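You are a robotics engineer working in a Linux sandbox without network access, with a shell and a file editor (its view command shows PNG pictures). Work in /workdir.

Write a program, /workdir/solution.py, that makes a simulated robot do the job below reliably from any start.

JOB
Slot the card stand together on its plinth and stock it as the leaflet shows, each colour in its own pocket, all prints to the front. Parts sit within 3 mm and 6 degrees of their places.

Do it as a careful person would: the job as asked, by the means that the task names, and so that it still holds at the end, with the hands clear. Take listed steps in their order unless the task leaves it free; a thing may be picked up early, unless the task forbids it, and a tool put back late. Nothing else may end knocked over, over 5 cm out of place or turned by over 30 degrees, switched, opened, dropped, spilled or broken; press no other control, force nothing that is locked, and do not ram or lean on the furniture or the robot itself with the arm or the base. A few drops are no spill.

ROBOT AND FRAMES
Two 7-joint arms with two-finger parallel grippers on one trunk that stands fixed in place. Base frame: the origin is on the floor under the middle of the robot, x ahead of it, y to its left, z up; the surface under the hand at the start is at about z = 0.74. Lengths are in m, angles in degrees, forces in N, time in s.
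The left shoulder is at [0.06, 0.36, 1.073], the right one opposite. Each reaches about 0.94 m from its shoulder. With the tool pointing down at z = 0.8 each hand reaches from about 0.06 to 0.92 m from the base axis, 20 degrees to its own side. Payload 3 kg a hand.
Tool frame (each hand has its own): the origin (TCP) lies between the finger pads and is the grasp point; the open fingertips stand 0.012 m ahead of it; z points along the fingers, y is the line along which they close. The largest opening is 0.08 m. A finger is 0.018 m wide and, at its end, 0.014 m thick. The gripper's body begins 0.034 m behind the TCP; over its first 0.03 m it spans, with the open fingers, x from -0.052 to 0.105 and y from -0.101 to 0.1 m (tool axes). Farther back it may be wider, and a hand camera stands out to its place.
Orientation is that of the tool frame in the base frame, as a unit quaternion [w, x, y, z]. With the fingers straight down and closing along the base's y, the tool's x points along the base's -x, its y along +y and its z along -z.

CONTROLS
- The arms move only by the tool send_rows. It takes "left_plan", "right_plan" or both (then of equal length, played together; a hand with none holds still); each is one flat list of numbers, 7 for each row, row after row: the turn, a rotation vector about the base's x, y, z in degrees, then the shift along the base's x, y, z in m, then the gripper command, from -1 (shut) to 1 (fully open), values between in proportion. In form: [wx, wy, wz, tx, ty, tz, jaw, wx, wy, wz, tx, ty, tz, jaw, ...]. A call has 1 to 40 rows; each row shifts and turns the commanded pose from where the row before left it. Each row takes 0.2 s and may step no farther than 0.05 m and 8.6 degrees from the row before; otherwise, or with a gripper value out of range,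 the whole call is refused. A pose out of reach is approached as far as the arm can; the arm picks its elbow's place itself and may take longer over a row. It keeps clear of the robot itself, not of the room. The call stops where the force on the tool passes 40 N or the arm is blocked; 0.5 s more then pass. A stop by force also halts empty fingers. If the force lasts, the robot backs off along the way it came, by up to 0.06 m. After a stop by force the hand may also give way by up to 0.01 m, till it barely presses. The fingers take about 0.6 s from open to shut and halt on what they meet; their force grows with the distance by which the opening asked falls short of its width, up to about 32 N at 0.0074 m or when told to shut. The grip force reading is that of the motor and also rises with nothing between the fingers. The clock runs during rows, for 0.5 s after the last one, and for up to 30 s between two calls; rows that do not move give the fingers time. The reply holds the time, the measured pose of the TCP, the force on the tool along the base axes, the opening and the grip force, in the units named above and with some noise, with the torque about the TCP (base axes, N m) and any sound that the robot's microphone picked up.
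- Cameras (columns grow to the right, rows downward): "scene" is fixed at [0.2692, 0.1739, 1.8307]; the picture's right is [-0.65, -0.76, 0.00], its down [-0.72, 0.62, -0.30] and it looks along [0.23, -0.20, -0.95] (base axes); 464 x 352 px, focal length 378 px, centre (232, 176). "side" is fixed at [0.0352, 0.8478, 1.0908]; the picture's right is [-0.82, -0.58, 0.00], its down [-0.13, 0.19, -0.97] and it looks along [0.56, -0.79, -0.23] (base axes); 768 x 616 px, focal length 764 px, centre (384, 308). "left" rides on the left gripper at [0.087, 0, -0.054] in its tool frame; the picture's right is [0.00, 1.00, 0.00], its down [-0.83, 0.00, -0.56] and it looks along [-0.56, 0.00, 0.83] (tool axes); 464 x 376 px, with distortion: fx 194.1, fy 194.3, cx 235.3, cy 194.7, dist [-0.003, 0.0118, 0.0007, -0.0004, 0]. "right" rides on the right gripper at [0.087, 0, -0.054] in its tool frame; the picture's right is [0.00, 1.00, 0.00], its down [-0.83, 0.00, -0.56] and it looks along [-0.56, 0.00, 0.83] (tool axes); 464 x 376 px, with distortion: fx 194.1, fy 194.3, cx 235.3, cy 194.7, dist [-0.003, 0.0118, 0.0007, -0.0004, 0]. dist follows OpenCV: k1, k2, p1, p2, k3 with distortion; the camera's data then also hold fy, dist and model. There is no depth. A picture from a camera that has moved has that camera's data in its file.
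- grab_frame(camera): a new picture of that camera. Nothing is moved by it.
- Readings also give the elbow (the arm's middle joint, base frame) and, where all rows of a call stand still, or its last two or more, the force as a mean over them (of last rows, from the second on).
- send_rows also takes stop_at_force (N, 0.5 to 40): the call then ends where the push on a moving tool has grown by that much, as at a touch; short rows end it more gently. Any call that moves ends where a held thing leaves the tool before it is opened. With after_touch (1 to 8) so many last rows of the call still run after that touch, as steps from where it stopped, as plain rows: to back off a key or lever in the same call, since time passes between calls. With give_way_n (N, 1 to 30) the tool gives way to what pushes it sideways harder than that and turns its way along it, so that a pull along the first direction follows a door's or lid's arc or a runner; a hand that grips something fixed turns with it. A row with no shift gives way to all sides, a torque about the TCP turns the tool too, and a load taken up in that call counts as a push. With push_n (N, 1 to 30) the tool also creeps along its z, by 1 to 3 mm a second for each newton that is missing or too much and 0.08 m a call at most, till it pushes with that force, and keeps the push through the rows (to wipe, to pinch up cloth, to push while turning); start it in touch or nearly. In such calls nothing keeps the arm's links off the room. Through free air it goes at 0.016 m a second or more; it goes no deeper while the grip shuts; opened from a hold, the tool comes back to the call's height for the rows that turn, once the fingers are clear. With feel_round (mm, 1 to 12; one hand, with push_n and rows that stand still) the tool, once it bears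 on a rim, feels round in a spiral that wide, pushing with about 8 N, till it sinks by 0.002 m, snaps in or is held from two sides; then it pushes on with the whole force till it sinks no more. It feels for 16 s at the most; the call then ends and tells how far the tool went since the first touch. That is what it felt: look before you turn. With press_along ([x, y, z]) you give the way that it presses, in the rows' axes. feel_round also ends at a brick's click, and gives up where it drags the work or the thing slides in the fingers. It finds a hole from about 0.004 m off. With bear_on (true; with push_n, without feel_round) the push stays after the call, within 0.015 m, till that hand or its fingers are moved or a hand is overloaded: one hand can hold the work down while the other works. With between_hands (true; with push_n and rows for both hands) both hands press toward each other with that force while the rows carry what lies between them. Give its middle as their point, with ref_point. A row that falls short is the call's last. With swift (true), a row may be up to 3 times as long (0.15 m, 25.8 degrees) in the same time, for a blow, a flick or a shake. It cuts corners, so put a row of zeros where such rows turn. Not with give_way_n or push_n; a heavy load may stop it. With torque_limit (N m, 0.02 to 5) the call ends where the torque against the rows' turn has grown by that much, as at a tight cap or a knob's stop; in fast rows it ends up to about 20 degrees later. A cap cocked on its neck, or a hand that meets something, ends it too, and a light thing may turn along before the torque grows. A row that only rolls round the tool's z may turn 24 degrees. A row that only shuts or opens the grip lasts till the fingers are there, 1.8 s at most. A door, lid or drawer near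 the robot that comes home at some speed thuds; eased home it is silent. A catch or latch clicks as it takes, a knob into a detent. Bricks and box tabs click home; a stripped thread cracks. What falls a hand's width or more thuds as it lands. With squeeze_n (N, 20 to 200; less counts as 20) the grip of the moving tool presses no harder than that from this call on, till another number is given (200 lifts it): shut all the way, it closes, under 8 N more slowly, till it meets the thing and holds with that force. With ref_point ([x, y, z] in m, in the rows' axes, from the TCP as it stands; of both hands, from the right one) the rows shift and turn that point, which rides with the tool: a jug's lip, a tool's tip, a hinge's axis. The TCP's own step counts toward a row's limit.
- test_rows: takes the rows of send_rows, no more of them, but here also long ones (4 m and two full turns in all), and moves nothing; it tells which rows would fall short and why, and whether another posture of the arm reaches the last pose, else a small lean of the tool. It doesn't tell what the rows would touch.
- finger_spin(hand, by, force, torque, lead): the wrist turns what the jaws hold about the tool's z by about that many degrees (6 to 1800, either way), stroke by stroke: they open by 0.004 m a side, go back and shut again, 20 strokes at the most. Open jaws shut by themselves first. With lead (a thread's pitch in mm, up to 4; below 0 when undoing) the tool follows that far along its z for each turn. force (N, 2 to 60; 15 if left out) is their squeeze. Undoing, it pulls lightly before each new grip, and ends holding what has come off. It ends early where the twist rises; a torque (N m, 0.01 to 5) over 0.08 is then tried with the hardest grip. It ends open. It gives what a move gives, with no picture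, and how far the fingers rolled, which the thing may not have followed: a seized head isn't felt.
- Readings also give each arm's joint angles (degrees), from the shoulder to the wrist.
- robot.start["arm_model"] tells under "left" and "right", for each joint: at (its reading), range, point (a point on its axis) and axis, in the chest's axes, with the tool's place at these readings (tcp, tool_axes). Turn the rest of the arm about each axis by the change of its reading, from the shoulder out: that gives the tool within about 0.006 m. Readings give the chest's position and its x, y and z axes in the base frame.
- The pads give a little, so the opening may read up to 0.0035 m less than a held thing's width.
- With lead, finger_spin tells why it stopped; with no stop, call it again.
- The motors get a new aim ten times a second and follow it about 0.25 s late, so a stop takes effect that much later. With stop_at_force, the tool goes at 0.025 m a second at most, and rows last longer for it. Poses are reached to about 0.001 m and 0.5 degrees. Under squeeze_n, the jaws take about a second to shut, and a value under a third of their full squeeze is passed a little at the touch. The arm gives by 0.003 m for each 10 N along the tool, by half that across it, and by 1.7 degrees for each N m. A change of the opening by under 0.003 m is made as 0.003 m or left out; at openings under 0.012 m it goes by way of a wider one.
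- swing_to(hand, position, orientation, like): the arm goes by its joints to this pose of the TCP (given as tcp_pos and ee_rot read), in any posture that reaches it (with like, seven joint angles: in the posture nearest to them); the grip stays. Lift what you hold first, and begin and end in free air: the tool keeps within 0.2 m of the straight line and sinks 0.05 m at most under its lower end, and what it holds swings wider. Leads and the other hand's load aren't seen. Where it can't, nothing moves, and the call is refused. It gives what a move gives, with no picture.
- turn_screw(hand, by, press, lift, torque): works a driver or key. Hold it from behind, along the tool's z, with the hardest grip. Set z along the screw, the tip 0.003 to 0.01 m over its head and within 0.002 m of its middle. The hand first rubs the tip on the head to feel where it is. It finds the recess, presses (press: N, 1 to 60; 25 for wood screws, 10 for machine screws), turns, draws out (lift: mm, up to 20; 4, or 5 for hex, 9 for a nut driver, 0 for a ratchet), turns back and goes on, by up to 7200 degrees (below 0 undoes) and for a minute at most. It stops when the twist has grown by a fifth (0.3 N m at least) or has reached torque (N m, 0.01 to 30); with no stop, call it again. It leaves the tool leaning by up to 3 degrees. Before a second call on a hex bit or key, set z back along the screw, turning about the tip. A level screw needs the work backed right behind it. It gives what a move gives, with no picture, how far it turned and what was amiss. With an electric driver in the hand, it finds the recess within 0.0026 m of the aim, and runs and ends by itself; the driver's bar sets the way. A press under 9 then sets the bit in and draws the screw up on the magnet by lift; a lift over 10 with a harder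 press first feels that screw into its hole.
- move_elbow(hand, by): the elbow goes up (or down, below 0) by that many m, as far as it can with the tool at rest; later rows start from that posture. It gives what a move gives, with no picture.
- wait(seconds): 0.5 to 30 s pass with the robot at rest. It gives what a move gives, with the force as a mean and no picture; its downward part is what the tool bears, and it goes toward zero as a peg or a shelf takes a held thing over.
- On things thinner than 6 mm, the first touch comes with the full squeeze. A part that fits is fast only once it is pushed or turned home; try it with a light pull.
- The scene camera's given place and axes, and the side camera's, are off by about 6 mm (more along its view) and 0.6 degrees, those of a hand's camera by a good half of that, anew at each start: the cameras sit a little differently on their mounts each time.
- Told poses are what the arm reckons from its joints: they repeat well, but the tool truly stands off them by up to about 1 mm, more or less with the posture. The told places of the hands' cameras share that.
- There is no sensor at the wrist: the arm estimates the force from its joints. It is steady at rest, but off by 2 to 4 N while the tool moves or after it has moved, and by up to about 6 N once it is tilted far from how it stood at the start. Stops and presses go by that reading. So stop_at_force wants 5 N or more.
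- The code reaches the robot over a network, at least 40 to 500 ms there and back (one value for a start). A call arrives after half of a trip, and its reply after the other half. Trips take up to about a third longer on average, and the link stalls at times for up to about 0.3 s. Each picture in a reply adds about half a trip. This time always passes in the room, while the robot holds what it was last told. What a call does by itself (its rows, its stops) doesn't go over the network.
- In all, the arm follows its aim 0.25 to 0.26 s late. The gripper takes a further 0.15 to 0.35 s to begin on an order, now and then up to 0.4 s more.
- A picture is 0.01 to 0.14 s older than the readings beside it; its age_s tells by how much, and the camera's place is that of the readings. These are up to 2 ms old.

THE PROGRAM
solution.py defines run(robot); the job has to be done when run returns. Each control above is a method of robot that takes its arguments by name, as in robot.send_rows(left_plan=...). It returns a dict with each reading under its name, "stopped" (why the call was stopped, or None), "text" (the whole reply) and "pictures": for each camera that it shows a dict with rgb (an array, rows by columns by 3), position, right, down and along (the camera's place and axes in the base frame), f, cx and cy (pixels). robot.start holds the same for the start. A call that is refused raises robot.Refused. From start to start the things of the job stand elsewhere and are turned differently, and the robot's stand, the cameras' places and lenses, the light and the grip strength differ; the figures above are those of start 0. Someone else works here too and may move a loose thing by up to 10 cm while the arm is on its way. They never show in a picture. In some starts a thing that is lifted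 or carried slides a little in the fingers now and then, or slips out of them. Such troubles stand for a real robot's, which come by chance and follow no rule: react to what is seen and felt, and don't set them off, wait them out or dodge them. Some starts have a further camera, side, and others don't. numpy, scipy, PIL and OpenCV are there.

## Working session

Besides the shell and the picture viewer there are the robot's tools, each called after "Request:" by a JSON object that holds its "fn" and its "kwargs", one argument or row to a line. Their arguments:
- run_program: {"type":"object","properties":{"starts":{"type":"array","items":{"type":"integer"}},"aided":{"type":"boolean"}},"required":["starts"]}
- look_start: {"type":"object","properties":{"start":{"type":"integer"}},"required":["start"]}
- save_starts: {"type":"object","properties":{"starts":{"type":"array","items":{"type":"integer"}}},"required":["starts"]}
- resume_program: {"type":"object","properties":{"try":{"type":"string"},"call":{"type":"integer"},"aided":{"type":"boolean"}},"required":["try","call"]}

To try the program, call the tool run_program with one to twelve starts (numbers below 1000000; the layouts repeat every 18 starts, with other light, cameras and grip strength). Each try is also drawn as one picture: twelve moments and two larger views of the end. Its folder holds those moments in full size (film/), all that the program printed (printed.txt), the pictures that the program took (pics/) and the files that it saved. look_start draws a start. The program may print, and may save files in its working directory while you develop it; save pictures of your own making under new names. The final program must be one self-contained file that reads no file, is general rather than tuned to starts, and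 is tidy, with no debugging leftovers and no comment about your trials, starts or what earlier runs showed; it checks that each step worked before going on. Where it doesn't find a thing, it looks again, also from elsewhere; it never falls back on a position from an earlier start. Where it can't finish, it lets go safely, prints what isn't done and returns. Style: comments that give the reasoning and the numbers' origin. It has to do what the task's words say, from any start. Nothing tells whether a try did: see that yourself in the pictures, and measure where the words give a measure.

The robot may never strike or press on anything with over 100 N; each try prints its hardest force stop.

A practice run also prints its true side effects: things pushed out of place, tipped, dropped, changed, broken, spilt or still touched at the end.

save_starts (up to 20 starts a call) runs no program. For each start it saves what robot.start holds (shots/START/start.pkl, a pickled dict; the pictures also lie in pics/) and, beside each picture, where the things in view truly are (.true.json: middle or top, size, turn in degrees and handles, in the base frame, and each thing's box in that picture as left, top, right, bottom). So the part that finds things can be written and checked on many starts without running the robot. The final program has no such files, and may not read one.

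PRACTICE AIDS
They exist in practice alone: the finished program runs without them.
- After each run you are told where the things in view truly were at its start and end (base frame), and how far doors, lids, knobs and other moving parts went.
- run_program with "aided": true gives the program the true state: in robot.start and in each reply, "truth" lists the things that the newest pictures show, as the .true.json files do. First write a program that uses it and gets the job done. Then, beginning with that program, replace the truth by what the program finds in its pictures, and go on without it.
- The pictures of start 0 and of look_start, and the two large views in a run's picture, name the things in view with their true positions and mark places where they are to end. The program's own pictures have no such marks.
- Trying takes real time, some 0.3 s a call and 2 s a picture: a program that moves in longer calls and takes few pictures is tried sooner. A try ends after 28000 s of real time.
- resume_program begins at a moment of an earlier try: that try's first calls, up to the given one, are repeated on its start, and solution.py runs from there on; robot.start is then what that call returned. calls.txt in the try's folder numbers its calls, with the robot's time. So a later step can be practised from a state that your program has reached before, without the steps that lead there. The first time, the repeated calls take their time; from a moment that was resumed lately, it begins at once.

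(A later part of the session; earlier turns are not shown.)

View /workdir/v/a.png

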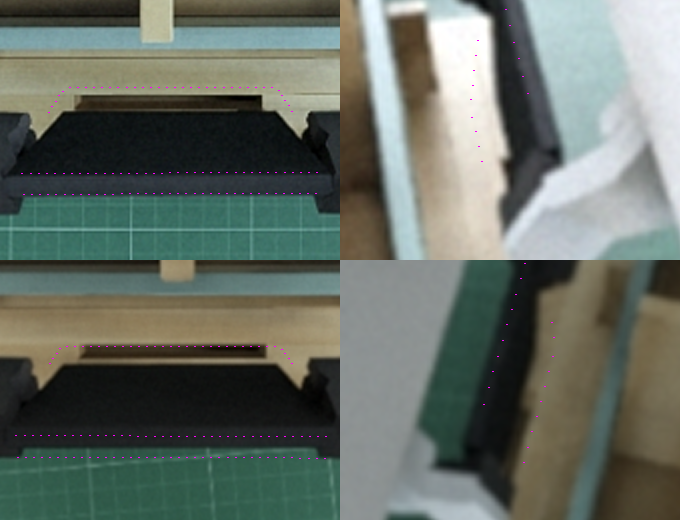

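```bash
cd /workdir && ls && wc -l src/*.py && cat src/a_head.py src/b_parts.py src/c_body.py
```

```text
__pycache__
build.py
cal0.pkl
cal1.pkl
core0.py
data
det.sh
dev.py
devlib.py
e1.py
e2.py
e3.py
ed.py
ins.sh
lg.sh
lib.py
libdev.py
log0.pkl
log1.pkl
m1.py
m2.py
meas.py
off.py
offd.py
par.sh
pics
runs
shots
sizes.py
sl.sh
smoke.py
solution.py
src
src_bak1
src_bak2
src_bak3
start0
t.py
t10.py
t11.py
t12.py
t13.py
t14.py
t15.py
t16.py
t17.py
t18.py
t19.py
t2.py
t20.py
t21.py
t3.py
t4.py
t5.py
t6.py
t7.py
t8.py
t9.py
t_det.py
tools.py
tr.sh
v
vend.py
vm.py
vo.py
vs.py
vv.py
x1.py
x2.py
x3.py
x4.py
x5.py
x_collect.py
    82 src/a_head.py
   124 src/b_parts.py
   135 src/c_body.py
   232 src/d_sight.py
   359 src/e_find.py
   102 src/f_arm.py
   241 src/g_cell.py
    48 src/h_plan.py
   219 src/i_watch.py
   564 src/j_job.py
  2106 total
"""Slots the card stand together on its plinth and stocks it as its leaflet shows."""
import collections
import contextlib
import copy
import functools
import itertools

import cv2
import numpy as np
from scipy.spatial.transform import Rotation

MM = 0.001
DEG = np.pi / 180
TABLE = 0.74  # height of the table top, from the task
HANDS = ("left", "right")


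# ---------------------------------------------------------------- poses (4 x 4 matrices)

def pose(place=(0, 0, 0), axes=None):
    out = np.eye(4)
    out[:3, 3] = place
    if axes is not None:
        out[:3, :3] = axes
    return out


def shift(x=0.0, y=0.0, z=0.0):
    """A shift, in mm."""
    return pose(np.array([x, y, z]) * MM)


def turn(axis, degrees):
    return pose(axes=Rotation.from_euler(axis, degrees, degrees=True).as_matrix())


def inv(T):
    return np.linalg.inv(T)


def put(T, points):
    return np.asarray(points) @ T[:3, :3].T + T[:3, 3]


def from_twist(v):
    """The pose of a shift (m) and a rotation vector (rad); also for a stack of them."""
    v = np.asarray(v, float)
    out = np.zeros(v.shape[:-1] + (4, 4))
    out[..., :3, :3] = Rotation.from_rotvec(v[..., 3:].reshape(-1, 3)).as_matrix().reshape(v.shape[:-1] + (3, 3))
    out[..., :3, 3] = v[..., :3]
    out[..., 3, 3] = 1
    return out


def to_twist(T):
    return np.r_[T[:3, 3], Rotation.from_matrix(T[:3, :3]).as_rotvec()]


def apart(A, B):
    """Distance (mm) and angle (degrees) between two poses."""
    v = to_twist(inv(A) @ B)
    return np.linalg.norm(v[:3]) / MM, np.linalg.norm(v[3:]) / DEG


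def between(A, B, share):
    return A @ from_twist(to_twist(inv(A) @ B) * share)


def heading(T):
    """Direction of the x axis, seen from above, in degrees."""
    return np.arctan2(T[1, 0], T[0, 0]) / DEG


def raised(T, mm):
    return shift(z=mm) @ T


def boxes_mm(rows):
    """Boxes as (n, axis, low/high) in m, from rows [x0, x1, y0, y1, z0, z1] in mm."""
    return np.array(rows, float).reshape(-1, 3, 2) * MM


# ---------------------------------------------------------------- the parts
# Sizes are in mm, measured in close-ups of the hand cameras. In a part's own frame x points
# to the right, y to the rear and z up, as it is to stand in the finished stand.

class Shape:
    """A solid of boxes less cut-outs. `edges` holds, for each sharp edge, its two ends and
    the outward normals of the two faces that meet there."""

    def __init__(self, solid, cut=()):
        solid, cut = boxes_mm(solid), boxes_mm(cut)
        lines = [np.unique(np.round(np.r_[solid[:, a].ravel(), cut[:, a].ravel()], 8))
                 for a in range(3)]
        middles = np.stack(np.meshgrid(*[(g[1:] + g[:-1]) / 2 for g in lines], indexing="ij"), -1)

        def inside(boxes):
            m = middles[..., None, :]
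            return ((m > boxes[:, :, 0]) & (m < boxes[:, :, 1])).all(-1).any(-1)

        full = inside(solid) & ~inside(cut)
        self.hull = solid
        self.boxes = self._merge(full, lines)
        self.edges = self._sharp_edges(full, lines)
        self.low, self.high = solid[:, :, 0].min(0), solid[:, :, 1].max(0)
        self.middle = (self.low + self.high) / 2
        self.corners = self.edges[:, :2].reshape(-1, 3)

    def skin(self, pitch):
        """Points about `pitch` mm apart all over the surface, and their normals times their areas."""
        points, normals = [], []
        for box in self.boxes:
            size = box[:, 1] - box[:, 0]
            counts = np.ceil(size / (pitch * MM)).astype(int)
            for a, side in np.ndindex(3, 2):
                ticks = [box[i, 0] + (np.arange(n) + 0.5) * size[i] / n for i, n in enumerate(counts)]
                ticks[a] = box[a, side]
                face = np.stack(np.meshgrid(*ticks), -1).reshape(-1, 3)
                points.append(face)
                normals.append(np.tile(np.eye(3)[a] * (2 * side - 1) * size.prod() / size[a] / len(face),
                                       (len(face), 1)))
        points, normals = np.concatenate(points), np.concatenate(normals)
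        bare = Solids([(self.boxes, np.eye(4))]).to_points(points + np.sign(normals) * 0.2 * MM).min(1) > 0
        return points[bare], normals[bare]

    @staticmethod
    def _merge(full, lines):
        boxes, left = [], full.copy()
        for first in np.argwhere(full):
            if left[tuple(first)]:
                end = first + 1
                for a in range(3):
                    while end[a] < full.shape[a]:
                        end[a] += 1
                        if not full[tuple(map(slice, first, end))].all():
                            end[a] -= 1
                            break
                left[tuple(map(slice, first, end))] = False
                boxes.append([[lines[a][first[a]], lines[a][end[a]]] for a in range(3)])
        return np.array(boxes)

    @staticmethod
    def _sharp_edges(full, lines):
        # A grid line is an outer edge where just one of the four cells round it is solid.
        padded, edges = np.pad(full, 1), []
        for a in range(3):
            b, c = (a + 1) % 3, (a + 2) % 3
            cells = padded.transpose(a, b, c)
            for j, k in np.ndindex(len(lines[b]), len(lines[c])):
                last = None
                for i in range(len(lines[a]) - 1):
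                    four = cells[i + 1, j:j + 2, k:k + 2]
                    normals = tuple(1 - 2 * np.argwhere(four)[0]) if four.sum() == 1 else None
                    if normals and normals == last:
                        edges[-1][1, a] = lines[a][i + 1]
                    elif normals:
                        edge = np.zeros((4, 3))
                        edge[:2, a] = lines[a][i:i + 2]
                        edge[:2, b], edge[:2, c] = lines[b][j], lines[c][k]
                        edge[2, b], edge[3, c] = normals
                        edges.append(edge)
                    last = normals
        return np.array(edges)


CHEEK_X, CHEEK_Y = 70, 11  # middle of a long slot in the plinth
SIGN_Y = -74               # middle of the short slot
SLOT, SLOT_DEPTH = 2.9, 11  # half the width of every slot and notch; the parts are 5 mm thick
NOTCH_Y = (-54, -18, 18, 54)              # a cheek's notches, front to rear
NOTCH_FLOOR = (23.3, 23.3, 53.3, 83.3)
STEP_TOP = (37.3, 37.3, 67.3, 97.3, 109.3)  # front post, three steps, rear post
BOARD_HEIGHT = (58, 88, 88, 99.1)
BOARD_NOTCH = 10


def board_shape(height):
    shape = Shape([[-98, 98, -2.5, 2.5, 0, height]],
                  [[x - SLOT, x + SLOT, -2.5, 2.5, 0, BOARD_NOTCH] for x in (-CHEEK_X, CHEEK_X)])
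    # The top corners are rounded over 6 mm, so no edge runs into them.
    ends = shape.edges[:, :2]
    corner = (abs(ends[..., 0]) > 97 * MM) & (ends[..., 2] > (height - 1) * MM)
    along = np.sign(ends[:, ::-1] - ends)
    ends += along * corner[..., None] * 6 * MM
    shape.edges = shape.edges[~(corner.all(1) & (along[:, 0, 1] != 0))]
    return shape


PLINTH = Shape([[-100, 100, -89, 89, -16, 0]],
               [[x - SLOT, x + SLOT, CHEEK_Y - 68.4, CHEEK_Y + 68.4, -SLOT_DEPTH, 0]
                for x in (-CHEEK_X, CHEEK_X)]
               + [[-35.4, 35.4, SIGN_Y - SLOT, SIGN_Y + SLOT, -SLOT_DEPTH, 0]])
CHEEK = Shape([[-2.5, 2.5, a, b, 0, top]
               for a, b, top in zip((-68,) + NOTCH_Y, NOTCH_Y + (68,), STEP_TOP)],
              [[-2.5, 2.5, y - SLOT, y + SLOT, floor, 110] for y, floor in zip(NOTCH_Y, NOTCH_FLOOR)])
BOARDS = [board_shape(height) for height in BOARD_HEIGHT]
SIGN = Shape([[-35, 35, -2.5, 2.5, 0, 44]])
SHELF = Shape([[-90.5, 90.5, -14.7, 14.7, 0, 5], [-2.5, 2.5, -14.7, 14.7, 0, 60],
               [-90.5, -85.5, -14.7, 14.7, 0, 30], [85.5, 90.5, -14.7, 14.7, 0, 30]])
PACK = Shape([[-38, 38, -12, 12, -50, 50]])  # the print is on the face y = -12
RACK = Shape([[-118, 118, -158, 158, 0, 8]])  # holds the flat parts upright between low posts
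TRAY = Shape([[-120, 120, -162.5, 162.5, 0, 8]])
# The leaflet's face is y = 0 and leans back by 30 degrees; the box takes in its prop as well.
LEAFLET = Shape([[-211, 211, 0, 90, 0, 300]])
MAP_CELLS = [(x, z) for z in (35, 49, 63) for x in (85, 118)]  # front left ... rear right


# ---------------------------------------------------------------- the robot's body

DOWN = turn("y", 180)  # fingers down, camera toward the robot
# The hand camera in the tool frame, from the task.
CAMERA = pose([0.087, 0, -0.054], np.c_[[0, 1, 0], [-0.8278, 0, -0.5611], [-0.5611, 0, 0.8278]])
# The gripper in the tool frame: spans from the task, split into the palm with its chamfer,
# the flange, the camera and the camera's rod.
PALM = boxes_mm([[-44, 26, -101, 101, -46, -34], [-52, 32, -101, 101, -112, -42],
                 [-65, 65, -70, 70, -160, -112], [72, 106, -20, 20, -86, -41],
                 [30, 75, -9, 9, -112, -64]])


def finger_boxes(gap):
    """Both fingers at an opening in mm: 18 x 14 mm at the tip, 26 mm thick at the root."""
    g = gap / 2
    one = [[-9, 9, g, g + 14, -8, 12], [-10, 10, g, g + 21, -18, -8], [-11, 11, g + 1, g + 27, -40, -18]]
    return boxes_mm(one + [[a, b, -d, -c, e, f] for a, b, c, d, e, f in one])


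class Solids:
    """Oriented boxes in the base frame: middles, axes (columns) and half sizes."""

    def __init__(self, bodies):
        self.middle = np.concatenate([put(T, B.mean(2)) for B, T in bodies])
        self.axes = np.concatenate([np.tile(T[:3, :3], (len(B), 1, 1)) for B, T in bodies])
        self.half = np.concatenate([(B[:, :, 1] - B[:, :, 0]) / 2 for B, _ in bodies])

    @property
    def corners(self):
        signs = np.array(list(np.ndindex(2, 2, 2))) * 2 - 1
        return self.middle[:, None] + np.einsum("mij,mkj->mki", self.axes, signs * self.half[:, None])

    def to_points(self, points):
        """Distance from points (..., 3) to each box."""
        local = np.einsum("...mi,mij->...mj", points[..., None, :] - self.middle, self.axes)
        return np.linalg.norm(np.maximum(abs(local) - self.half, 0), axis=-1)

    def clearance(self, boxes, poses, far=0.04):
        """For each pose, how far `boxes` stay from these (separating axes; `far` at most)."""
        poses = np.asarray(poses).reshape(-1, 4, 4)
        middles = np.einsum("nij,bj->nbi", poses[:, :3, :3], boxes.mean(2)) + poses[:, None, :3, 3]
        half = (boxes[:, :, 1] - boxes[:, :, 0]) / 2
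        n, b, m = np.nonzero(self.to_points(middles) - np.linalg.norm(half, axis=1)[:, None] < far)
        own, other = poses[n, :3, :3].transpose(0, 2, 1), self.axes[m].transpose(0, 2, 1)
        crossed = np.cross(own[:, :, None], other[:, None]).reshape(-1, 9, 3)
        length = np.linalg.norm(crossed, axis=2, keepdims=True)
        lines = np.concatenate([own, other, np.where(length > 1e-4, crossed / (length + 1e-12), own[:, :1])], 1)
        gap = (abs(lines @ (middles[n, b] - self.middle[m])[..., None])
               - abs(lines @ poses[n, :3, :3]) @ half[b, :, None]
               - abs(lines @ self.axes[m]) @ self.half[m, :, None])
        out = np.full(len(poses), far)
        np.minimum.at(out, n, gap.max((1, 2)))
        return out

    def hide(self, points, eye):
        """Which of the points a box hides from the eye."""
        start = np.einsum("nmi,mij->nmj", points[:, None] - self.middle, self.axes)
        ray = np.einsum("mi,mij->mj", eye - self.middle, self.axes) - start
        ray[abs(ray) < 1e-9] = 1e-9
        a, b = (-self.half - start) / ray, (self.half - start) / ray
        enter, leave = np.minimum(a, b).max(2), np.maximum(a, b).min(2)
        return ((enter < leave) & (leave > 0) & (enter < 1)).any(1)


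class Kinematics:
    """One arm after robot.start["arm_model"], for stacks of postures (joint angles in rad)."""

    # Balls that cover the links, as (from joint, to joint, share of the way, radius).
    BALLS = ([(1, 2, s, 0.075) for s in (0, 0.5, 0.75, 1)] + [(3, 3, 0, 0.085)]
             + [(3, 5, s, 0.08) for s in (0.25, 0.45, 0.65, 0.85)] + [(5, 5, 0, 0.08)])

    def __init__(self, model, chest):
        self.at = np.array(model["at"]) * DEG
        self.low, self.high = np.array(model["range"]).T * DEG
        self.points = put(chest, model["point"])
        axes = np.array(model["axis"]) @ chest[:3, :3].T
        self.axes = axes / np.linalg.norm(axes, axis=1, keepdims=True)
        self.home = chest @ pose(model["tcp"], Rotation.from_matrix(np.array(model["tool_axes"]).T).as_matrix())
        self.cross = np.cross(np.eye(3)[None], self.axes[:, None])
        self.side = np.sign(self.points[0, 1])  # 1 for the left arm, -1 for the right

    def chain(self, q):
        """Tool poses, and each joint's point and axis."""
        q = np.atleast_2d(q) - self.at
        R, p = np.tile(np.eye(3), (len(q), 1, 1)), np.zeros((len(q), 3))
        points, axes = [], []
        for j, K in enumerate(self.cross):
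            points.append(R @ self.points[j] + p)
            axes.append(R @ self.axes[j])
            angle = q[:, j, None, None]
            R = R @ (np.eye(3) + np.sin(angle) * K + (1 - np.cos(angle)) * (K @ K))
            p = points[-1] - R @ self.points[j]
        tool = np.tile(np.eye(4), (len(q), 1, 1))
        tool[:, :3, :3], tool[:, :3, 3] = R @ self.home[:3, :3], R @ self.home[:3, 3] + p
        return tool, np.stack(points, 1), np.stack(axes, 1)

    def balls(self, q):
        """Middles (n, balls, 3) and radii of the links, from the upper arm to the flange."""
        tool, points, _ = self.chain(q)
        middles = [points[:, a] + (points[:, b] - points[:, a]) * s for a, b, s, _ in self.BALLS]
        middles += [tool[:, :3, 3] - tool[:, :3, 2] * back for back in (0.17, 0.225)]
        return np.stack(middles, 1), np.array([ball[3] for ball in self.BALLS] + [0.06, 0.065])

    def solve(self, poses, seed=None):
        """Postures for tool poses, and the room (degrees) each leaves to its joint limits,
        which is below 0 where the pose is out of reach. Without a seed the elbow is up."""
        poses = np.asarray(poses).reshape(-1, 4, 4)
        if seed is None:
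            q = np.tile(np.array([0, 15, 0, 120, 0, 45, 0]) * DEG, (len(poses), 1))
            wrist = poses[:, :3, 3] - 0.15 * poses[:, :3, 2] - self.points[0]
            q[:, 0] = -self.side * np.arctan2(wrist[:, 1], wrist[:, 0])
            twist = self.chain(q)[0][:, :3, :3].transpose(0, 2, 1) @ poses[:, :3, :3]
            roll = -self.side * np.arctan2(twist[:, 1, 0] - twist[:, 0, 1], twist[:, 0, 0] + twist[:, 1, 1])
            centre = (self.low[6] + self.high[6]) / 2
            q[:, 6] = (roll - centre + np.pi) % (2 * np.pi) + centre - np.pi
        else:
            q = np.broadcast_to(seed, (len(poses), 7)).copy()
        for step in range(24):
            tool, points, axes = self.chain(q)
            error = np.c_[poses[:, :3, 3] - tool[:, :3, 3], 0.3 * Rotation.from_matrix(
                poses[:, :3, :3] @ tool[:, :3, :3].transpose(0, 2, 1)).as_rotvec()]
            J = np.concatenate([np.cross(axes, tool[:, None, :3, 3] - points), 0.3 * axes], 2)
            back = J @ np.linalg.inv(J.transpose(0, 2, 1) @ J + 2e-4 * np.eye(6))
            # The spare freedom keeps the elbow up and the joints 25 degrees off their limits.
            wish = np.maximum(self.low + 25 * DEG - q, 0) + np.minimum(self.high - 25 * DEG - q, 0)
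            wish[:, 2] -= 0.25 * q[:, 2]
            wish *= step < 18 and seed is None
            move = (back @ (error - np.einsum("nj,njk->nk", wish, J))[..., None])[..., 0] + wish
            move *= np.minimum(1, 0.4 / (abs(move).max(1, keepdims=True) + 1e-9))
            q = np.clip(q + move, self.low, self.high)
        room = np.minimum(q - self.low, self.high - q)
        room[:, 3] = np.minimum(room[:, 3], q[:, 3] - 30 * DEG)  # at 27 degrees the arm is stretched
        return q, np.where(np.linalg.norm(error, axis=1) < MM, room.min(1) / DEG, -1)
```

```bash
cd /workdir && cat src/d_sight.py src/e_find.py
```

```text
# ---------------------------------------------------------------- pictures and exact poses

class Link:
    """A pose that rides on a parent (an arm or another link) or stands in the base frame."""

    def __init__(self, local=None, parent=None):
        self.local, self.parent = local, parent

    @property
    def chain(self):
        return (self.parent.chain if self.parent else []) + [self]

    @property
    def T(self):
        return self.parent.T @ self.local if self.parent else self.local

    def attach(self, parent):
        self.local, self.parent = inv(parent.T) @ self.T if parent else self.T, parent


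class Thing(Link):
    def __init__(self, name, shape, colour):
        super().__init__()
        self.name, self.shape, self.colour = name, shape, colour
        self.seat = None   # where it belongs on the plinth, once its turn has come
        self.last = None   # where it was when it was lost from sight
        self.read = False  # whether its print has shown which way is up


def solids_of(things):
    return Solids([(thing.shape.boxes, thing.T) for thing in things])


# Hue (degrees), saturation and value that each material spans once white is balanced, as measured
# under many lights. The first entry that fits a pixel names it.
KINDS = {"pink": (-58, -4, 0.13, 0.52, 0.22, 2), "red": (-8, 9, 0.4, 1, 0.15, 2),
         "yellow": (45, 68, 0.38, 1, 0.2, 2), "green": (92, 130, 0.26, 1, 0.1, 2),
         "blue": (205, 244, 0.26, 1, 0.08, 2), "purple": (252, 300, 0.22, 1, 0.08, 2),
         "wood": (30, 50, 0.18, 0.62, 0.35, 2), "pale": (28, 66, 0.09, 0.3, 0.6, 2),
         "brown": (8, 30, 0.1, 1, 0.16, 0.85), "mat": (135, 165, 0.24, 0.7, 0.16, 2),
         "teal": (110, 190, 0.1, 0.24, 0.2, 2), "white": (-60, 300, 0, 0.2, 0.33, 2),
         "dark": (-60, 300, 0, 1, 0, 0.33)}
NAMES = list(KINDS) + ["other", "hidden", "print"]
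HIDDEN = NAMES.index("hidden")
PACK_COLOURS = tuple(NAMES[:6])
GAMMA = 2.1  # of the cameras' grey levels, near that of sRGB


def white_of(rgb):
    """The colour cast: table, leaflet and fingers make near-white the commonest pale colour."""
    pale = rgb[::3, ::3].reshape(-1, 3)
    pale = pale[(pale.max(1) < 250) & (pale.min(1) > 60)]
    casts, cast = np.log(pale[:, ::2] / pale[:, 1:2]), np.array([0.04, -0.05])
    for radius in (0.2, 0.15, 0.1, 0.06, 0.04, 0.04):
        near = np.linalg.norm(casts - cast, axis=1) < radius
        cast = casts[near].mean(0) if near.any() else cast
    return np.exp([cast[0], 0, cast[1]])


class Mount(Link):
    """What all pictures of a camera share: its error against the told place, and its cast."""

    def __init__(self):
        super().__init__(np.eye(4))
        self.casts = []


Samples = collections.namedtuple("Samples", "points at normals outline")


def beside(samples, at, normals, reach):
    """Which samples have one of these edge pixels within reach, running the same way."""
    across, along = [np.subtract((samples.at * way).sum(1)[:, None], way @ at.T)
                     for way in (samples.normals, samples.normals[:, ::-1] * [1, -1])]
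    return ((abs(across) < reach) & (abs(along) < 2.5) & (abs(samples.normals @ normals.T) > 0.8)).any(1)


class View:
    """One picture, freed of its distortion; `robot` holds the boxes of what moves and hides."""

    def __init__(self, picture, mount, robot):
        # The told centre counts from the picture's corner, OpenCV from the first pixel's middle.
        self.focal = np.array([picture["f"], picture.get("fy", picture["f"])])
        self.centre = np.array([picture["cx"], picture["cy"]]) - 0.5
        K = np.r_[np.c_[np.diag(self.focal), self.centre], [[0, 0, 1]]]
        rgb = np.asarray(picture["rgb"], np.float32)
        self.size = rgb.shape[1::-1]
        maps = cv2.initUndistortRectifyMap(K, np.array(picture.get("dist", [0.0] * 5), float), None, K,
                                           self.size, cv2.CV_32FC1)
        self.rgb = cv2.remap(rgb, *maps, cv2.INTER_CUBIC, borderMode=cv2.BORDER_REPLICATE).clip(0)
        # The lens blurs light, not grey levels; in those a bright part would look 0.9 pixels too wide.
        self.light = (self.rgb / 255) ** GAMMA
        axes = Rotation.from_matrix(np.c_[picture["right"], picture["down"], picture["along"]])
        # The chain from the base frame to the camera; `stand` can take up an error of the arm.
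        self.mount = mount
        self.stand = Link(np.eye(4), mount)
        self.base = Link(inv(pose(picture["position"], axes.as_matrix())), self.stand)
        self.robot = robot
        mount.casts.append(white_of(rgb))
        balanced = cv2.GaussianBlur(self.rgb, (0, 0), 0.6) / (255 * np.median(mount.casts, 0))
        hue, sat, val = cv2.split(cv2.cvtColor(balanced.astype(np.float32), cv2.COLOR_RGB2HSV))
        hue = (hue + 60) % 360 - 60
        fits = [(hue >= a) & (hue <= b) & (sat >= c) & (sat <= d) & (val >= e) & (val <= f)
                for a, b, c, d, e, f in KINDS.values()]
        self.kinds = np.select(fits, range(len(fits)), NAMES.index("other")).astype(np.uint8)
        # Where the mat meets wood, the blur mixes a thin line of the green pack's hue.
        mat, wood = [cv2.dilate(np.uint8(self.shows(*names)), np.ones((5, 5))) > 0
                     for names in (("mat", "teal"), ("wood", "pale", "brown"))]
        self.kinds[self.shows("green") & mat & wood] = NAMES.index("other")

    def shows(self, *names):
        return np.isin(self.kinds, [NAMES.index(name) for name in names])

    @property
    def eye(self):
        return inv(self.base.T)[:3, 3]

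    def pixels(self, points):
        """Where points in the camera's frame are seen."""
        return points[..., :2] / np.maximum(points[..., 2:], 0.01) * self.focal + self.centre

    def project(self, points):
        return self.pixels(put(self.base.T, points))

    def cover(self, solids):
        """Mask of the pixels that these boxes cover, and one pixel more."""
        mask = np.zeros(self.kinds.shape, np.uint8)
        for corners in put(self.base.T, solids.corners):
            if corners[:, 2].max() > 0.02:
                cv2.fillConvexPoly(mask, cv2.convexHull(self.pixels(corners).round().astype(np.int32)), 1)
        return cv2.dilate(mask, np.ones((3, 3))) > 0

    def edge_samples(self, thing, solids):
        """Points on the thing's edges that are in sight, 4 pixels apart."""
        edges, T, eye = thing.shape.edges, thing.T, self.eye
        ends = self.project(put(T, edges[:, :2]))
        run = ends[:, 1] - ends[:, 0]
        length = np.linalg.norm(run, axis=1)
        facing = (np.einsum("nfi,ni->nf", edges[:, 2:], put(inv(T), eye) - edges[:, 0]) > 0).sum(1)
        counts = np.clip(length / 4 - 0.3, 0, 80).astype(int) * (facing > 0)
        edge = np.repeat(np.arange(len(edges)), counts)
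        share = np.concatenate([(np.arange(n) + 0.65) / (n + 0.3) for n in counts])
        points = edges[edge, 0] + (edges[edge, 1] - edges[edge, 0]) * share[:, None]
        outside = put(T, points + edges[edge, 2:].sum(1) * 0.3 * MM)
        at = self.project(outside)
        keep = (at > 8).all(1) & (at < np.array(self.size) - 9).all(1) & (put(self.base.T, outside)[:, 2] > 0.03)
        keep[keep] = ~solids.hide(outside[keep], eye) & ~self.robot.hide(outside[keep], eye)
        edge = edge[keep]
        return Samples(points[keep], at[keep], run[edge, ::-1] * [-1, 1] / length[edge, None], facing[edge] == 1)

    def distinct_samples(self, shown, scene, reach):
        """For each thing shown, the edge points and normals that no other edge runs close beside."""
        solids = solids_of(scene)
        seen = {thing: self.edge_samples(thing, solids) for thing in shown}
        if any(len(samples.at) for samples in seen.values()):
            seen.update({thing: self.edge_samples(thing, solids) for thing in scene if thing not in seen})
        for thing in shown:
            own, others = seen[thing], [samples for other, samples in seen.items() if other is not thing]
            # Of a thing's own edges its outline is the clearer, so only a crease gives way to that.
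            doubtful = ~own.outline & beside(own, own.at[own.outline], own.normals[own.outline], max(3, reach + 1))
            if others:
                doubtful |= beside(own, np.concatenate([samples.at for samples in others]),
                                   np.concatenate([samples.normals for samples in others]), min(3, reach + 1))
            if not doubtful.all():
                yield thing, own.points[~doubtful], own.normals[~doubtful]

    def find_edges(self, at, normals, reach):
        """The sharpest change of colour within reach across each pixel place, and a weight."""
        steps = np.arange(-reach - 1, reach + 1.01, 0.25)
        grid = (at[:, None, None] + normals[:, None, None] * steps[:, None]
                + (normals[:, ::-1] * [1, -1])[:, None, None] * np.linspace(-2, 2, 5)[:, None, None])
        grid = grid.reshape(len(at), -1, 2).astype(np.float32)
        light = cv2.remap(self.light, grid, None, cv2.INTER_CUBIC).reshape(len(at), 5, -1, 3).mean(1)
        # Back to grey levels, by one factor for each profile, which leaves its shape as it is.
        profile = light * 255 / GAMMA / light.mean(1, keepdims=True).clip(0.002) ** (1 - 1 / GAMMA)
        slope, steps = np.linalg.norm(profile[:, 6:] - profile[:, :-6], axis=2), steps[4:-4]
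        before, here, after = slope[:, :-2], slope[:, 1:-1], slope[:, 2:]
        merit = here * (here >= before) * (here > after) * np.exp(-0.5 * (steps / (0.7 * reach)) ** 2)
        best = np.arange(len(at)), merit.argmax(1)
        bend = before[best] - 2 * here[best] + after[best] - 1e-9
        offset = steps[best[1]] + 0.125 * np.clip((before[best] - after[best]) / bend, -1, 1)
        # Grain gives slopes of up to about 6 grey levels; from 30 on an edge is certain.
        return at + normals * offset[:, None], np.clip((here[best] - 6) / 24, 0, 1) * (merit[best] > 0)


def spread(mm, degrees):
    """How far a pose may be off: one number or three for the shifts, and so for the turns."""
    return np.r_[np.broadcast_to(mm, 3) * MM, np.broadcast_to(degrees, 3) * DEG] + 1e-7


def fit(views, shown, free, scene, reaches=(4, 3, 2, 1.5, 1.5)):
    """Moves the links in `free` (each with its spread) until the edges of the things `shown` lie
    on edges in the views; `scene` lists all that can hide them. Returns for each shown thing the
    share of its edge samples that found an edge, and their number."""
    column = {link: 6 * i for i, link in enumerate(free)}
    guess = [inv(link.local) for link in free]
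    stiffness = np.concatenate(list(free.values())) ** -2
    for reach in reaches:
        marks = [(view, thing, points, normals, *view.find_edges(view.project(put(thing.T, points)), normals, reach))
                 for view in views for thing, points, normals in view.distinct_samples(shown, scene, reach)]
        for _ in range(3):
            H = np.diag(stiffness)
            pull = stiffness * np.concatenate([to_twist(G @ link.local) for G, link in zip(guess, free)])
            tally = {thing: np.zeros(2) for thing in shown}
            for view, thing, points, normals, found, weights in marks:
                chain, stages = view.base.chain + thing.chain, []
                for link in chain[::-1]:
                    stages.insert(0, points)
                    points = put(link.local, points)
                miss = ((view.pixels(points) - found) * normals).sum(1)
                scaled = normals * view.focal / points[:, 2:]
                lever = np.c_[scaled, -(scaled * points[:, :2]).sum(1) / points[:, 2]]
                J = np.zeros((len(points), len(pull)))
                for link, stage in zip(chain, stages):
                    lever = lever @ link.local[:3, :3]
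                    if link in column:
                        J[:, column[link]:column[link] + 6] = np.c_[lever, np.cross(stage, lever)]
                # Neighbouring samples share their errors, so each counts as good to 0.7 pixels.
                trust = weights / (1 + (miss / (0.3 * reach)) ** 2) / 0.7 ** 2
                H += J.T @ (J * trust[:, None])
                pull += J.T @ (trust * miss)
                tally[thing] += ((weights > 0.1) & (abs(miss) < 1)).sum(), len(miss)
            for link, move in zip(free, np.linalg.solve(H, -pull).reshape(-1, 6)):
                link.local = link.local @ from_twist(move)
    return {thing: (good / max(count, 1), count) for thing, (good, count) in tally.items()}


def share_of(sights):
    """The share of all their edge samples that fits of several things bore out."""
    return sum(share * count for share, count in sights) / max(sum(count for _, count in sights), 1)


# ---------------------------------------------------------------- finding things by their colours

def merits(*wanted, worth=1.0, **special):
    """What a pixel of each kind says for a surface of the wanted kinds. The ground speaks against
    it; the colour of some other thing says nothing, since that thing may stand in front."""
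    table = dict.fromkeys(NAMES, 0.0)
    table.update(white=-1, pale=-0.7, brown=-1, mat=-1, other=-0.5, dark=-0.3)
    if "brown" in wanted or "white" in wanted:
        table.update(wood=-0.3)
    if "wood" in wanted or "white" in wanted:
        table.update(pale=worth / 2)  # overexposed wood, or white in warm light
    table.update(dict.fromkeys(wanted, worth), **special)
    return tuple(table.values())


class Pattern:
    """Surface points with their area normals, and the merits that hold at each."""

    def __init__(self, *patches):
        self.points = np.concatenate([p for p, _, _ in patches]).astype(np.float32)
        self.normals = np.concatenate([n for _, n, _ in patches]).astype(np.float32)
        self.tables = tuple(table for _, _, table in patches)
        self.layer = np.concatenate([np.full(len(p), i) for i, (p, _, _) in enumerate(patches)])


def pattern_of(thing, pitch):
    points, normals = thing.shape.skin(pitch)
    if thing.colour == "white":  # the table is white too, so it counts in full only on darker ground
        return Pattern((points, normals, merits("white", worth=0.2, print=1)))
    if thing.shape is not PACK:
        return Pattern((points, normals, merits(thing.colour)))
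    # The label is 64 x 86 mm, white with flowers in the pack's colour. White counts for it only
    # where the colour frames it ("print"), or the table would be taken for a label.
    front = normals[:, 1] < 0
    label = front & (abs(points[:, 0]) < 32 * MM) & (abs(points[:, 2]) < 43 * MM)
    tables = (merits(thing.colour, print=-0.2), merits(thing.colour, print=0.6, white=-0.5, pale=-0.4),
              merits(thing.colour, worth=0.5, print=1, white=-0.1, pale=-0.1, brown=-0.6))
    return Pattern(*[(points[part], normals[part], table)
                     for part, table in zip((~front, front & ~label, label), tables)])


def flat_patch(boxes, pitch, table, cut=()):
< truncated lines 275-348 >
...er view."""
        either = copy.copy(pattern)
        either.tables = tuple(tuple(map(abs, table)) for table in pattern.tables)
        area = self.match(either, T[None], 0.7)[0]
        return self.match(pattern, T[None], 0.7)[0] / max(area, 1e-9), area / len(self.views)

    def likely_places(self, colours, region, height, count):
        """Places in the region ((x0, x1), (y0, y1)) where most views show one of the colours."""
        lattice = np.insert(grid(region, 0.015), 2, height, axis=2)
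        places = lattice.reshape(-1, 3)
        heat, sights = np.zeros(len(places)), np.full(len(places), 1.5)  # one view alone proves little
        for view, kinds in zip(self.views, self.kinds):
            masks = np.stack([np.isin(kinds, [NAMES.index(c) for c in colours]), kinds != HIDDEN], 2)
            found = cv2.remap(cv2.GaussianBlur(np.float32(masks), (0, 0), 7),
                              np.float32(view.project(lattice)), None, cv2.INTER_NEAREST)
            heat += np.sqrt(found[..., 0].ravel())
            sights += found[..., 1].ravel()
        return places[np.argsort(-heat / sights)[:count]]

    def climb(self, pattern, poses, wander, blurs, keep, loose=None, ceiling=0):
        """The best few of the poses, each moved by trial and error to where it matches best.
        `wander` is the spread of the first trials, about the base axes. A `loose` shape rests
        with its lowest corner between the table and the ceiling (m) over it."""
        random = np.random.default_rng(0)
        for blur in blurs:
            gain = np.concatenate([self.match(pattern, poses[i:i + 1000], blur) for i in range(0, len(poses), 1000)])
            poses = poses[np.argsort(-gain)[:keep]]
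            for shrink in (1, 0.8, 0.6, 0.5):
                moves = from_twist(random.normal(size=(len(poses), 16, 6)) * wander * shrink * blur / blurs[0]
                                   * (random.random((len(poses), 16, 6)) < 0.6) * (np.arange(16) > 0)[:, None])
                trials = np.repeat(poses[:, None], 16, 1)
                trials[..., :3, :3] = moves[..., :3, :3] @ trials[..., :3, :3]
                trials[..., :3, 3] += moves[..., :3, 3]
                if loose:
                    foot = (trials[..., 2, :3] @ loose.corners.T).min(-1) + trials[..., 2, 3] - TABLE
                    trials[..., 2, 3] += np.clip(foot, 0, ceiling) - foot
                gain = self.match(pattern, trials.reshape(-1, 4, 4), blur).reshape(-1, 16)
                poses = trials[np.arange(len(poses)), gain.argmax(1)]
            keep = max(keep // 2, 2)
        return poses[np.argsort(-gain.max(1))]


def grid(region, pitch):
    return np.stack(np.meshgrid(*[np.arange(a, b, pitch) for a, b in region]), -1)


def every_way(places, rests, yaws):
    """Poses for all places, ways to rest (poses over a place on the ground) and yaws."""
    turned = np.array([turn("z", yaw) @ rest for rest in rests for yaw in yaws])
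    poses = np.tile(turned, (len(places), 1, 1, 1))
    poses[..., :2, 3] += places[:, None, :2]
    poses[..., 2, 3] += TABLE
    return poses.reshape(-1, 4, 4)


def resting(shape, *turns):
    """The shape, turned in these ways, on the ground with its middle over the origin."""
    out = []
    for T in turns:
        corners = put(T, shape.corners)
        out.append(pose(-np.r_[put(T, shape.middle)[:2], corners[:, 2].min()]) @ T)
    return out


class Scene:
    """All things of the job, with their poses as far as they are known."""

    REGION = ((0.2, 0.92), (-0.66, 0.62))  # the table within the arms' reach

    def __init__(self):
        self.plinth = Thing("plinth", PLINTH, "wood")
        self.leaflet = Thing("leaflet", LEAFLET, "white")
        self.rack, self.tray = Thing("rack", RACK, "brown"), Thing("tray", TRAY, "brown")
        self.cheeks = [Thing(f"cheek {i + 1}", CHEEK, "wood") for i in range(2)]
        self.boards = [Thing(f"board {i + 1}", shape, colour)
                       for i, (shape, colour) in enumerate(zip(BOARDS, ("teal", "white", "white", "teal")))]
        self.sign = Thing("price sign", SIGN, "dark")
        self.shelves = [Thing(f"shelf {i + 1}", SHELF, "wood") for i in range(3)]
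        self.packs = [Thing(f"{colour} pack", PACK, colour) for colour in PACK_COLOURS]
        self.racked = [self.sign, *self.boards, *self.cheeks]  # as the rack holds them
        self.things = [self.plinth, self.leaflet, self.rack, self.tray, *self.racked, *self.shelves, *self.packs]

    def known(self, *but):
        return [thing for thing in self.things if thing.local is not None and thing not in but]

    def family(self, thing):
        """The thing and all that rides on it."""
        return [part for part in self.known() if thing in part.chain]

    def find_plinth(self, views):
        evidence, plinth = Evidence(views, self.known(self.plinth)), self.plinth
        places = evidence.likely_places(["wood", "pale"], self.REGION, TABLE + 0.016, 150)
        starts = every_way(places, resting(PLINTH, np.eye(4)), range(-180, 0, 30))
        best = evidence.climb(pattern_of(plinth, 16), starts, spread((12, 12, 0), (0, 0, 8)), (5, 2.5, 1.2), 8)[0]
        if evidence.share(pattern_of(plinth, 16), best)[0] < 0.5:
            return False
        # Its outline is nearly square; only the slots tell which side is the front.
        trials = []
        for yaw in (0, 90, 180, 270):
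            plinth.local = best @ turn("z", yaw)
            sight = fit(views, [plinth], {plinth: spread((8, 8, 0), (0, 0, 5))}, self.known(), (6, 4, 3, 2))
            trials.append((sight[plinth][0], yaw, plinth.local))
        plinth.local = max(trials)[2]
        return True

    def find_base(self, base, views):
        """Looks for the plinth or the rack, with what is on it, within 0.12 m of where it was."""
        before, family, patches = base.T, self.family(base), []
        for part in family:
            T, (points, normals) = inv(before) @ part.T, part.shape.skin(18)
            # The parts hide one another, so the colour of any of them will do.
            patches.append((put(T, points), normals @ T[:3, :3].T, merits(part.colour, white=0, pale=0)))
        starts = every_way(grid(before[:2, 3:] + [-0.12, 0.13], 0.02).reshape(-1, 2), resting(base.shape, np.eye(4)),
                           heading(before) + np.arange(-36, 37, 12))
        rough = Evidence(views, self.known(*family)).climb(
            Pattern(*patches), starts, spread((8, 8, 0), (0, 0, 5)), (5, 2.5, 1.2), 8)[0]
        trials = [(0.55, before)]
        # A fit may take one rim of a 5 mm edge for the other, so it is begun from either side too.
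        for base.local in (before, rough, rough @ shift(y=4), rough @ shift(y=-4)):
            sight = fit(views, family, {base: spread((8, 8, 0), (0, 0, 4))}, self.known(), (6, 4, 3, 2, 1.5))
            trials.append((share_of(sight.values()), base.local))
        base.local = max(trials, key=lambda trial: trial[0])[1]
        return base.local is not before

    def find_leaflet(self, views):
        evidence, pattern = Evidence(views, self.known(self.leaflet)), leaflet_pattern()
        # It stands on a ledge 4 mm high; the starts have the map's middle over their place.
        lean = turn("x", -30)
        rest = pose(-put(lean, np.array([102, 0, 45]) * MM) * [1, 1, 0] + [0, 0, 4 * MM]) @ lean
        places = evidence.likely_places(PACK_COLOURS + ("wood",), ((0.55, 1.05), (-0.6, 0.5)), TABLE + 0.043, 400)
        starts = every_way(places, [rest], (-110, -90, -70))
        for _ in range(4):
            best = evidence.climb(pattern, starts, spread((6, 6, 0), (0, 0, 2.5)), (3, 2, 1, 0.7), 12)[0]
            colours = self._map_colours(evidence, best).sum(0)
            # A pack that stands there looks much like the map, but has one colour only.
            if evidence.share(pattern, best)[0] > 0.5 and (colours > 0.03 * colours.sum()).sum() >= 4:
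                self.leaflet.local = best
                return True
            starts = starts[np.linalg.norm(starts[:, :2, 3] - best[:2, 3], axis=1) > 0.05]
        return False

    @staticmethod
    def _map_colours(evidence, leaflet):
        """How much of each pack colour (columns) shows in each of the map's cells (rows)."""
        areas = np.zeros((6, 6))
        for (i, (x, z)), (j, colour) in itertools.product(enumerate(MAP_CELLS), enumerate(PACK_COLOURS)):
            only = tuple(float(name == colour) for name in NAMES)
            cell = Pattern(flat_patch([[x - 11, x + 11, z - 3, z + 3]], 3, only))
            areas[i, j] = evidence.match(cell, leaflet[None], 0.7)[0]
        return areas

    def read_map(self, views):
        """The packs in the order of the map's cells, or None if the views leave a doubt."""
        areas = self._map_colours(Evidence(views, self.known(self.leaflet)), self.leaflet.T)
        order = areas.argmax(1)
        clear = len(set(order)) == 6 and (areas.max(1) > 0.6 * areas.sum(1)).all()
        return [self.packs[j] for j in order] if clear else None

    def find_rack(self, views):
        evidence, rack = Evidence(views, self.known(self.rack, *self.racked)), self.rack
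        for i, part in enumerate(self.racked):  # 45 mm apart, the cheeks' tall ends to the right
            part.parent, part.local = rack, shift(0, 45 * (i - 3), 8) @ turn("z", -90 * (part.shape is CHEEK))
        pattern = rack_pattern(self.racked)
        # Floor and carpet share its colours, so every place is tried.
        starts = every_way(grid(self.REGION, 0.025).reshape(-1, 2), resting(RACK, np.eye(4)), range(-150, -29, 15))
        rack.local = evidence.climb(pattern, starts, spread((10, 10, 0), (0, 0, 5)), (5, 3, 1.5, 0.7), 16)[0]
        shown = [rack, *self.racked]
        sight = fit(views, shown, {rack: spread((5, 5, 1), (0, 0, 2))}, self.known(), (4, 3, 2, 1.5))
        found = np.median([share for share, _ in sight.values()]) > 0.5
        if not found:
            for thing in shown:
                thing.local, thing.parent = None, None
        return found

    def find_tray(self, views):
        evidence, pattern = Evidence(views, self.known(self.tray)), pattern_of(self.tray, 22)
        # The floor is brown too, so the search keeps to where the shelves and packs lie.
        middle = np.median([thing.T[:2, 3] for thing in self.shelves + self.packs if thing.local is not None], 0)
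        places = evidence.likely_places(["brown"], middle[:, None] + [-0.15, 0.15], TABLE + 0.008, 150)
        starts = every_way(places, resting(TRAY, np.eye(4)), range(-180, 0, 30))
        self.tray.local = evidence.climb(pattern, starts, spread((15, 15, 0), (0, 0, 6)), (6, 3, 1.5), 8)[0]
        fit(views, [self.tray], {self.tray: spread((10, 10, 0), (0, 0, 3))}, self.known(), (8, 5, 3, 2))

    def find_loose(self, thing, views, region=REGION, heights=(0.02, 0.06)):
        """Looks for a part that stands, leans or lies in the region, with its middle near one of
        these heights over the table; says whether it is there."""
        others, shape = self.known(thing, self.tray, self.rack), thing.shape
        across = "y" if shape is CHEEK else "x"
        leans = (0, 90, -90, 40, -40) if thing in self.racked else (0, 90, -90)
        rests = resting(shape, *[turn(across, lean) for lean in leans], *[turn("y", 90)] * (shape is PACK))
        coarse, fine, middle = pattern_of(thing, 16), pattern_of(thing, 7), pose(shape.middle)
        ceiling, before = max(heights) - 0.044, (thing.local, thing.parent)
        for _ in range(3):
            evidence, starts = Evidence(views, others, thing.colour), []
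            for height in heights:
                places = evidence.likely_places([thing.colour, "print"][thing.colour == "white":], region,
                                                TABLE + height, 35)
                poses = every_way(places, rests, range(0, 360, 20))
                poses[:, 2, 3] += np.clip(TABLE + height - (poses @ middle)[:, 2, 3], 4 * MM, ceiling - 8 * MM)
                starts.append(poses)
            rough = evidence.climb(coarse, np.concatenate(starts), spread((7, 7, 3), (5, 5, 9)), (4, 3), 24,
                                   shape, ceiling)[:6]
            both_ways = np.concatenate([rough, rough @ middle @ turn("z", 180) @ inv(middle)])
            thing.parent = None
            thing.local = evidence.climb(fine, both_ways, spread(2.5, 3), (2, 1.3, 0.7), 6, shape, ceiling)[0]
            edges, count = fit(views, [thing], {thing: spread(4, 5)}, self.known(), (3, 2, 1.5, 1.5))[thing]
            # In its true pose a part bears out well over half of its area and of its edges.
            if evidence.share(fine, thing.T)[0] > 0.4 and edges > 0.5 and count > 25:
                return True
            others.append(copy.copy(thing))  # something else of that colour: look past it
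        thing.local, thing.parent = before
        return False

    def colour_fits(self, thing, views):
        """Edges alone can be found in wood grain too; this asks whether the colour is there."""
        evidence = Evidence(views, self.known(thing, self.tray, self.rack), thing.colour)
        return evidence.share(pattern_of(thing, 7), thing.T)[0] > -0.3

    def read_print(self, pack, views):
        """Turns a pack's frame so that its print is on the right face and the right way up,
        as far as the views show that."""
        evidence, fine = Evidence(views, self.known(pack, self.tray, self.rack), pack.colour), pattern_of(pack, 7)
        as_it_is, turned = evidence.match(fine, np.array([pack.T, pack.T @ turn("z", 180)]), 0.7)
        if turned > as_it_is + 6e-4:  # a tenth of the label's area
            pack.local, pack.read = pack.local @ turn("z", 180), False
        top, bottom = [self._writing(pack, views, z) for z in (30, -30)]
        if not pack.read and abs(top - bottom) > 0.04:
            pack.local, pack.read = pack.local @ turn("y", 180 * (bottom > top)), True

    def _writing(self, pack, views, z):
        """How much darker the label is at this height than 8 mm above and below. The greeting
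        makes that 0.1 to 0.3 at the top, the stems leave 0 at the bottom; unseen counts as 0.05."""
        marks = put(pack.T, np.array([[x, -12.2, z + dz] for dz in (-8, -1.5, 1.5, 8)
                                      for x in np.r_[-18:-7:2, 8:19:2]]) * MM)
        best, solids = (0.3 / MM, 0.05), solids_of(self.known(pack))
        for view in views:
            at = view.project(marks)
            sharpness = np.linalg.norm(at[0] - at[-12]) / (16 * MM)
            if (sharpness > best[0] and put(inv(pack.T), view.eye)[1] < -0.05
                    and (at > 2).all() and (at < np.array(view.size) - 3).all()
                    and not (solids.hide(marks, view.eye) | view.robot.hide(marks, view.eye)).any()):
                rows = cv2.remap(view.rgb, np.float32(at[None]), None, cv2.INTER_LINEAR).reshape(4, -1).mean(1)
                best = sharpness, 1 - rows[1:3].sum() / rows[::3].sum()
        return best[1]
```

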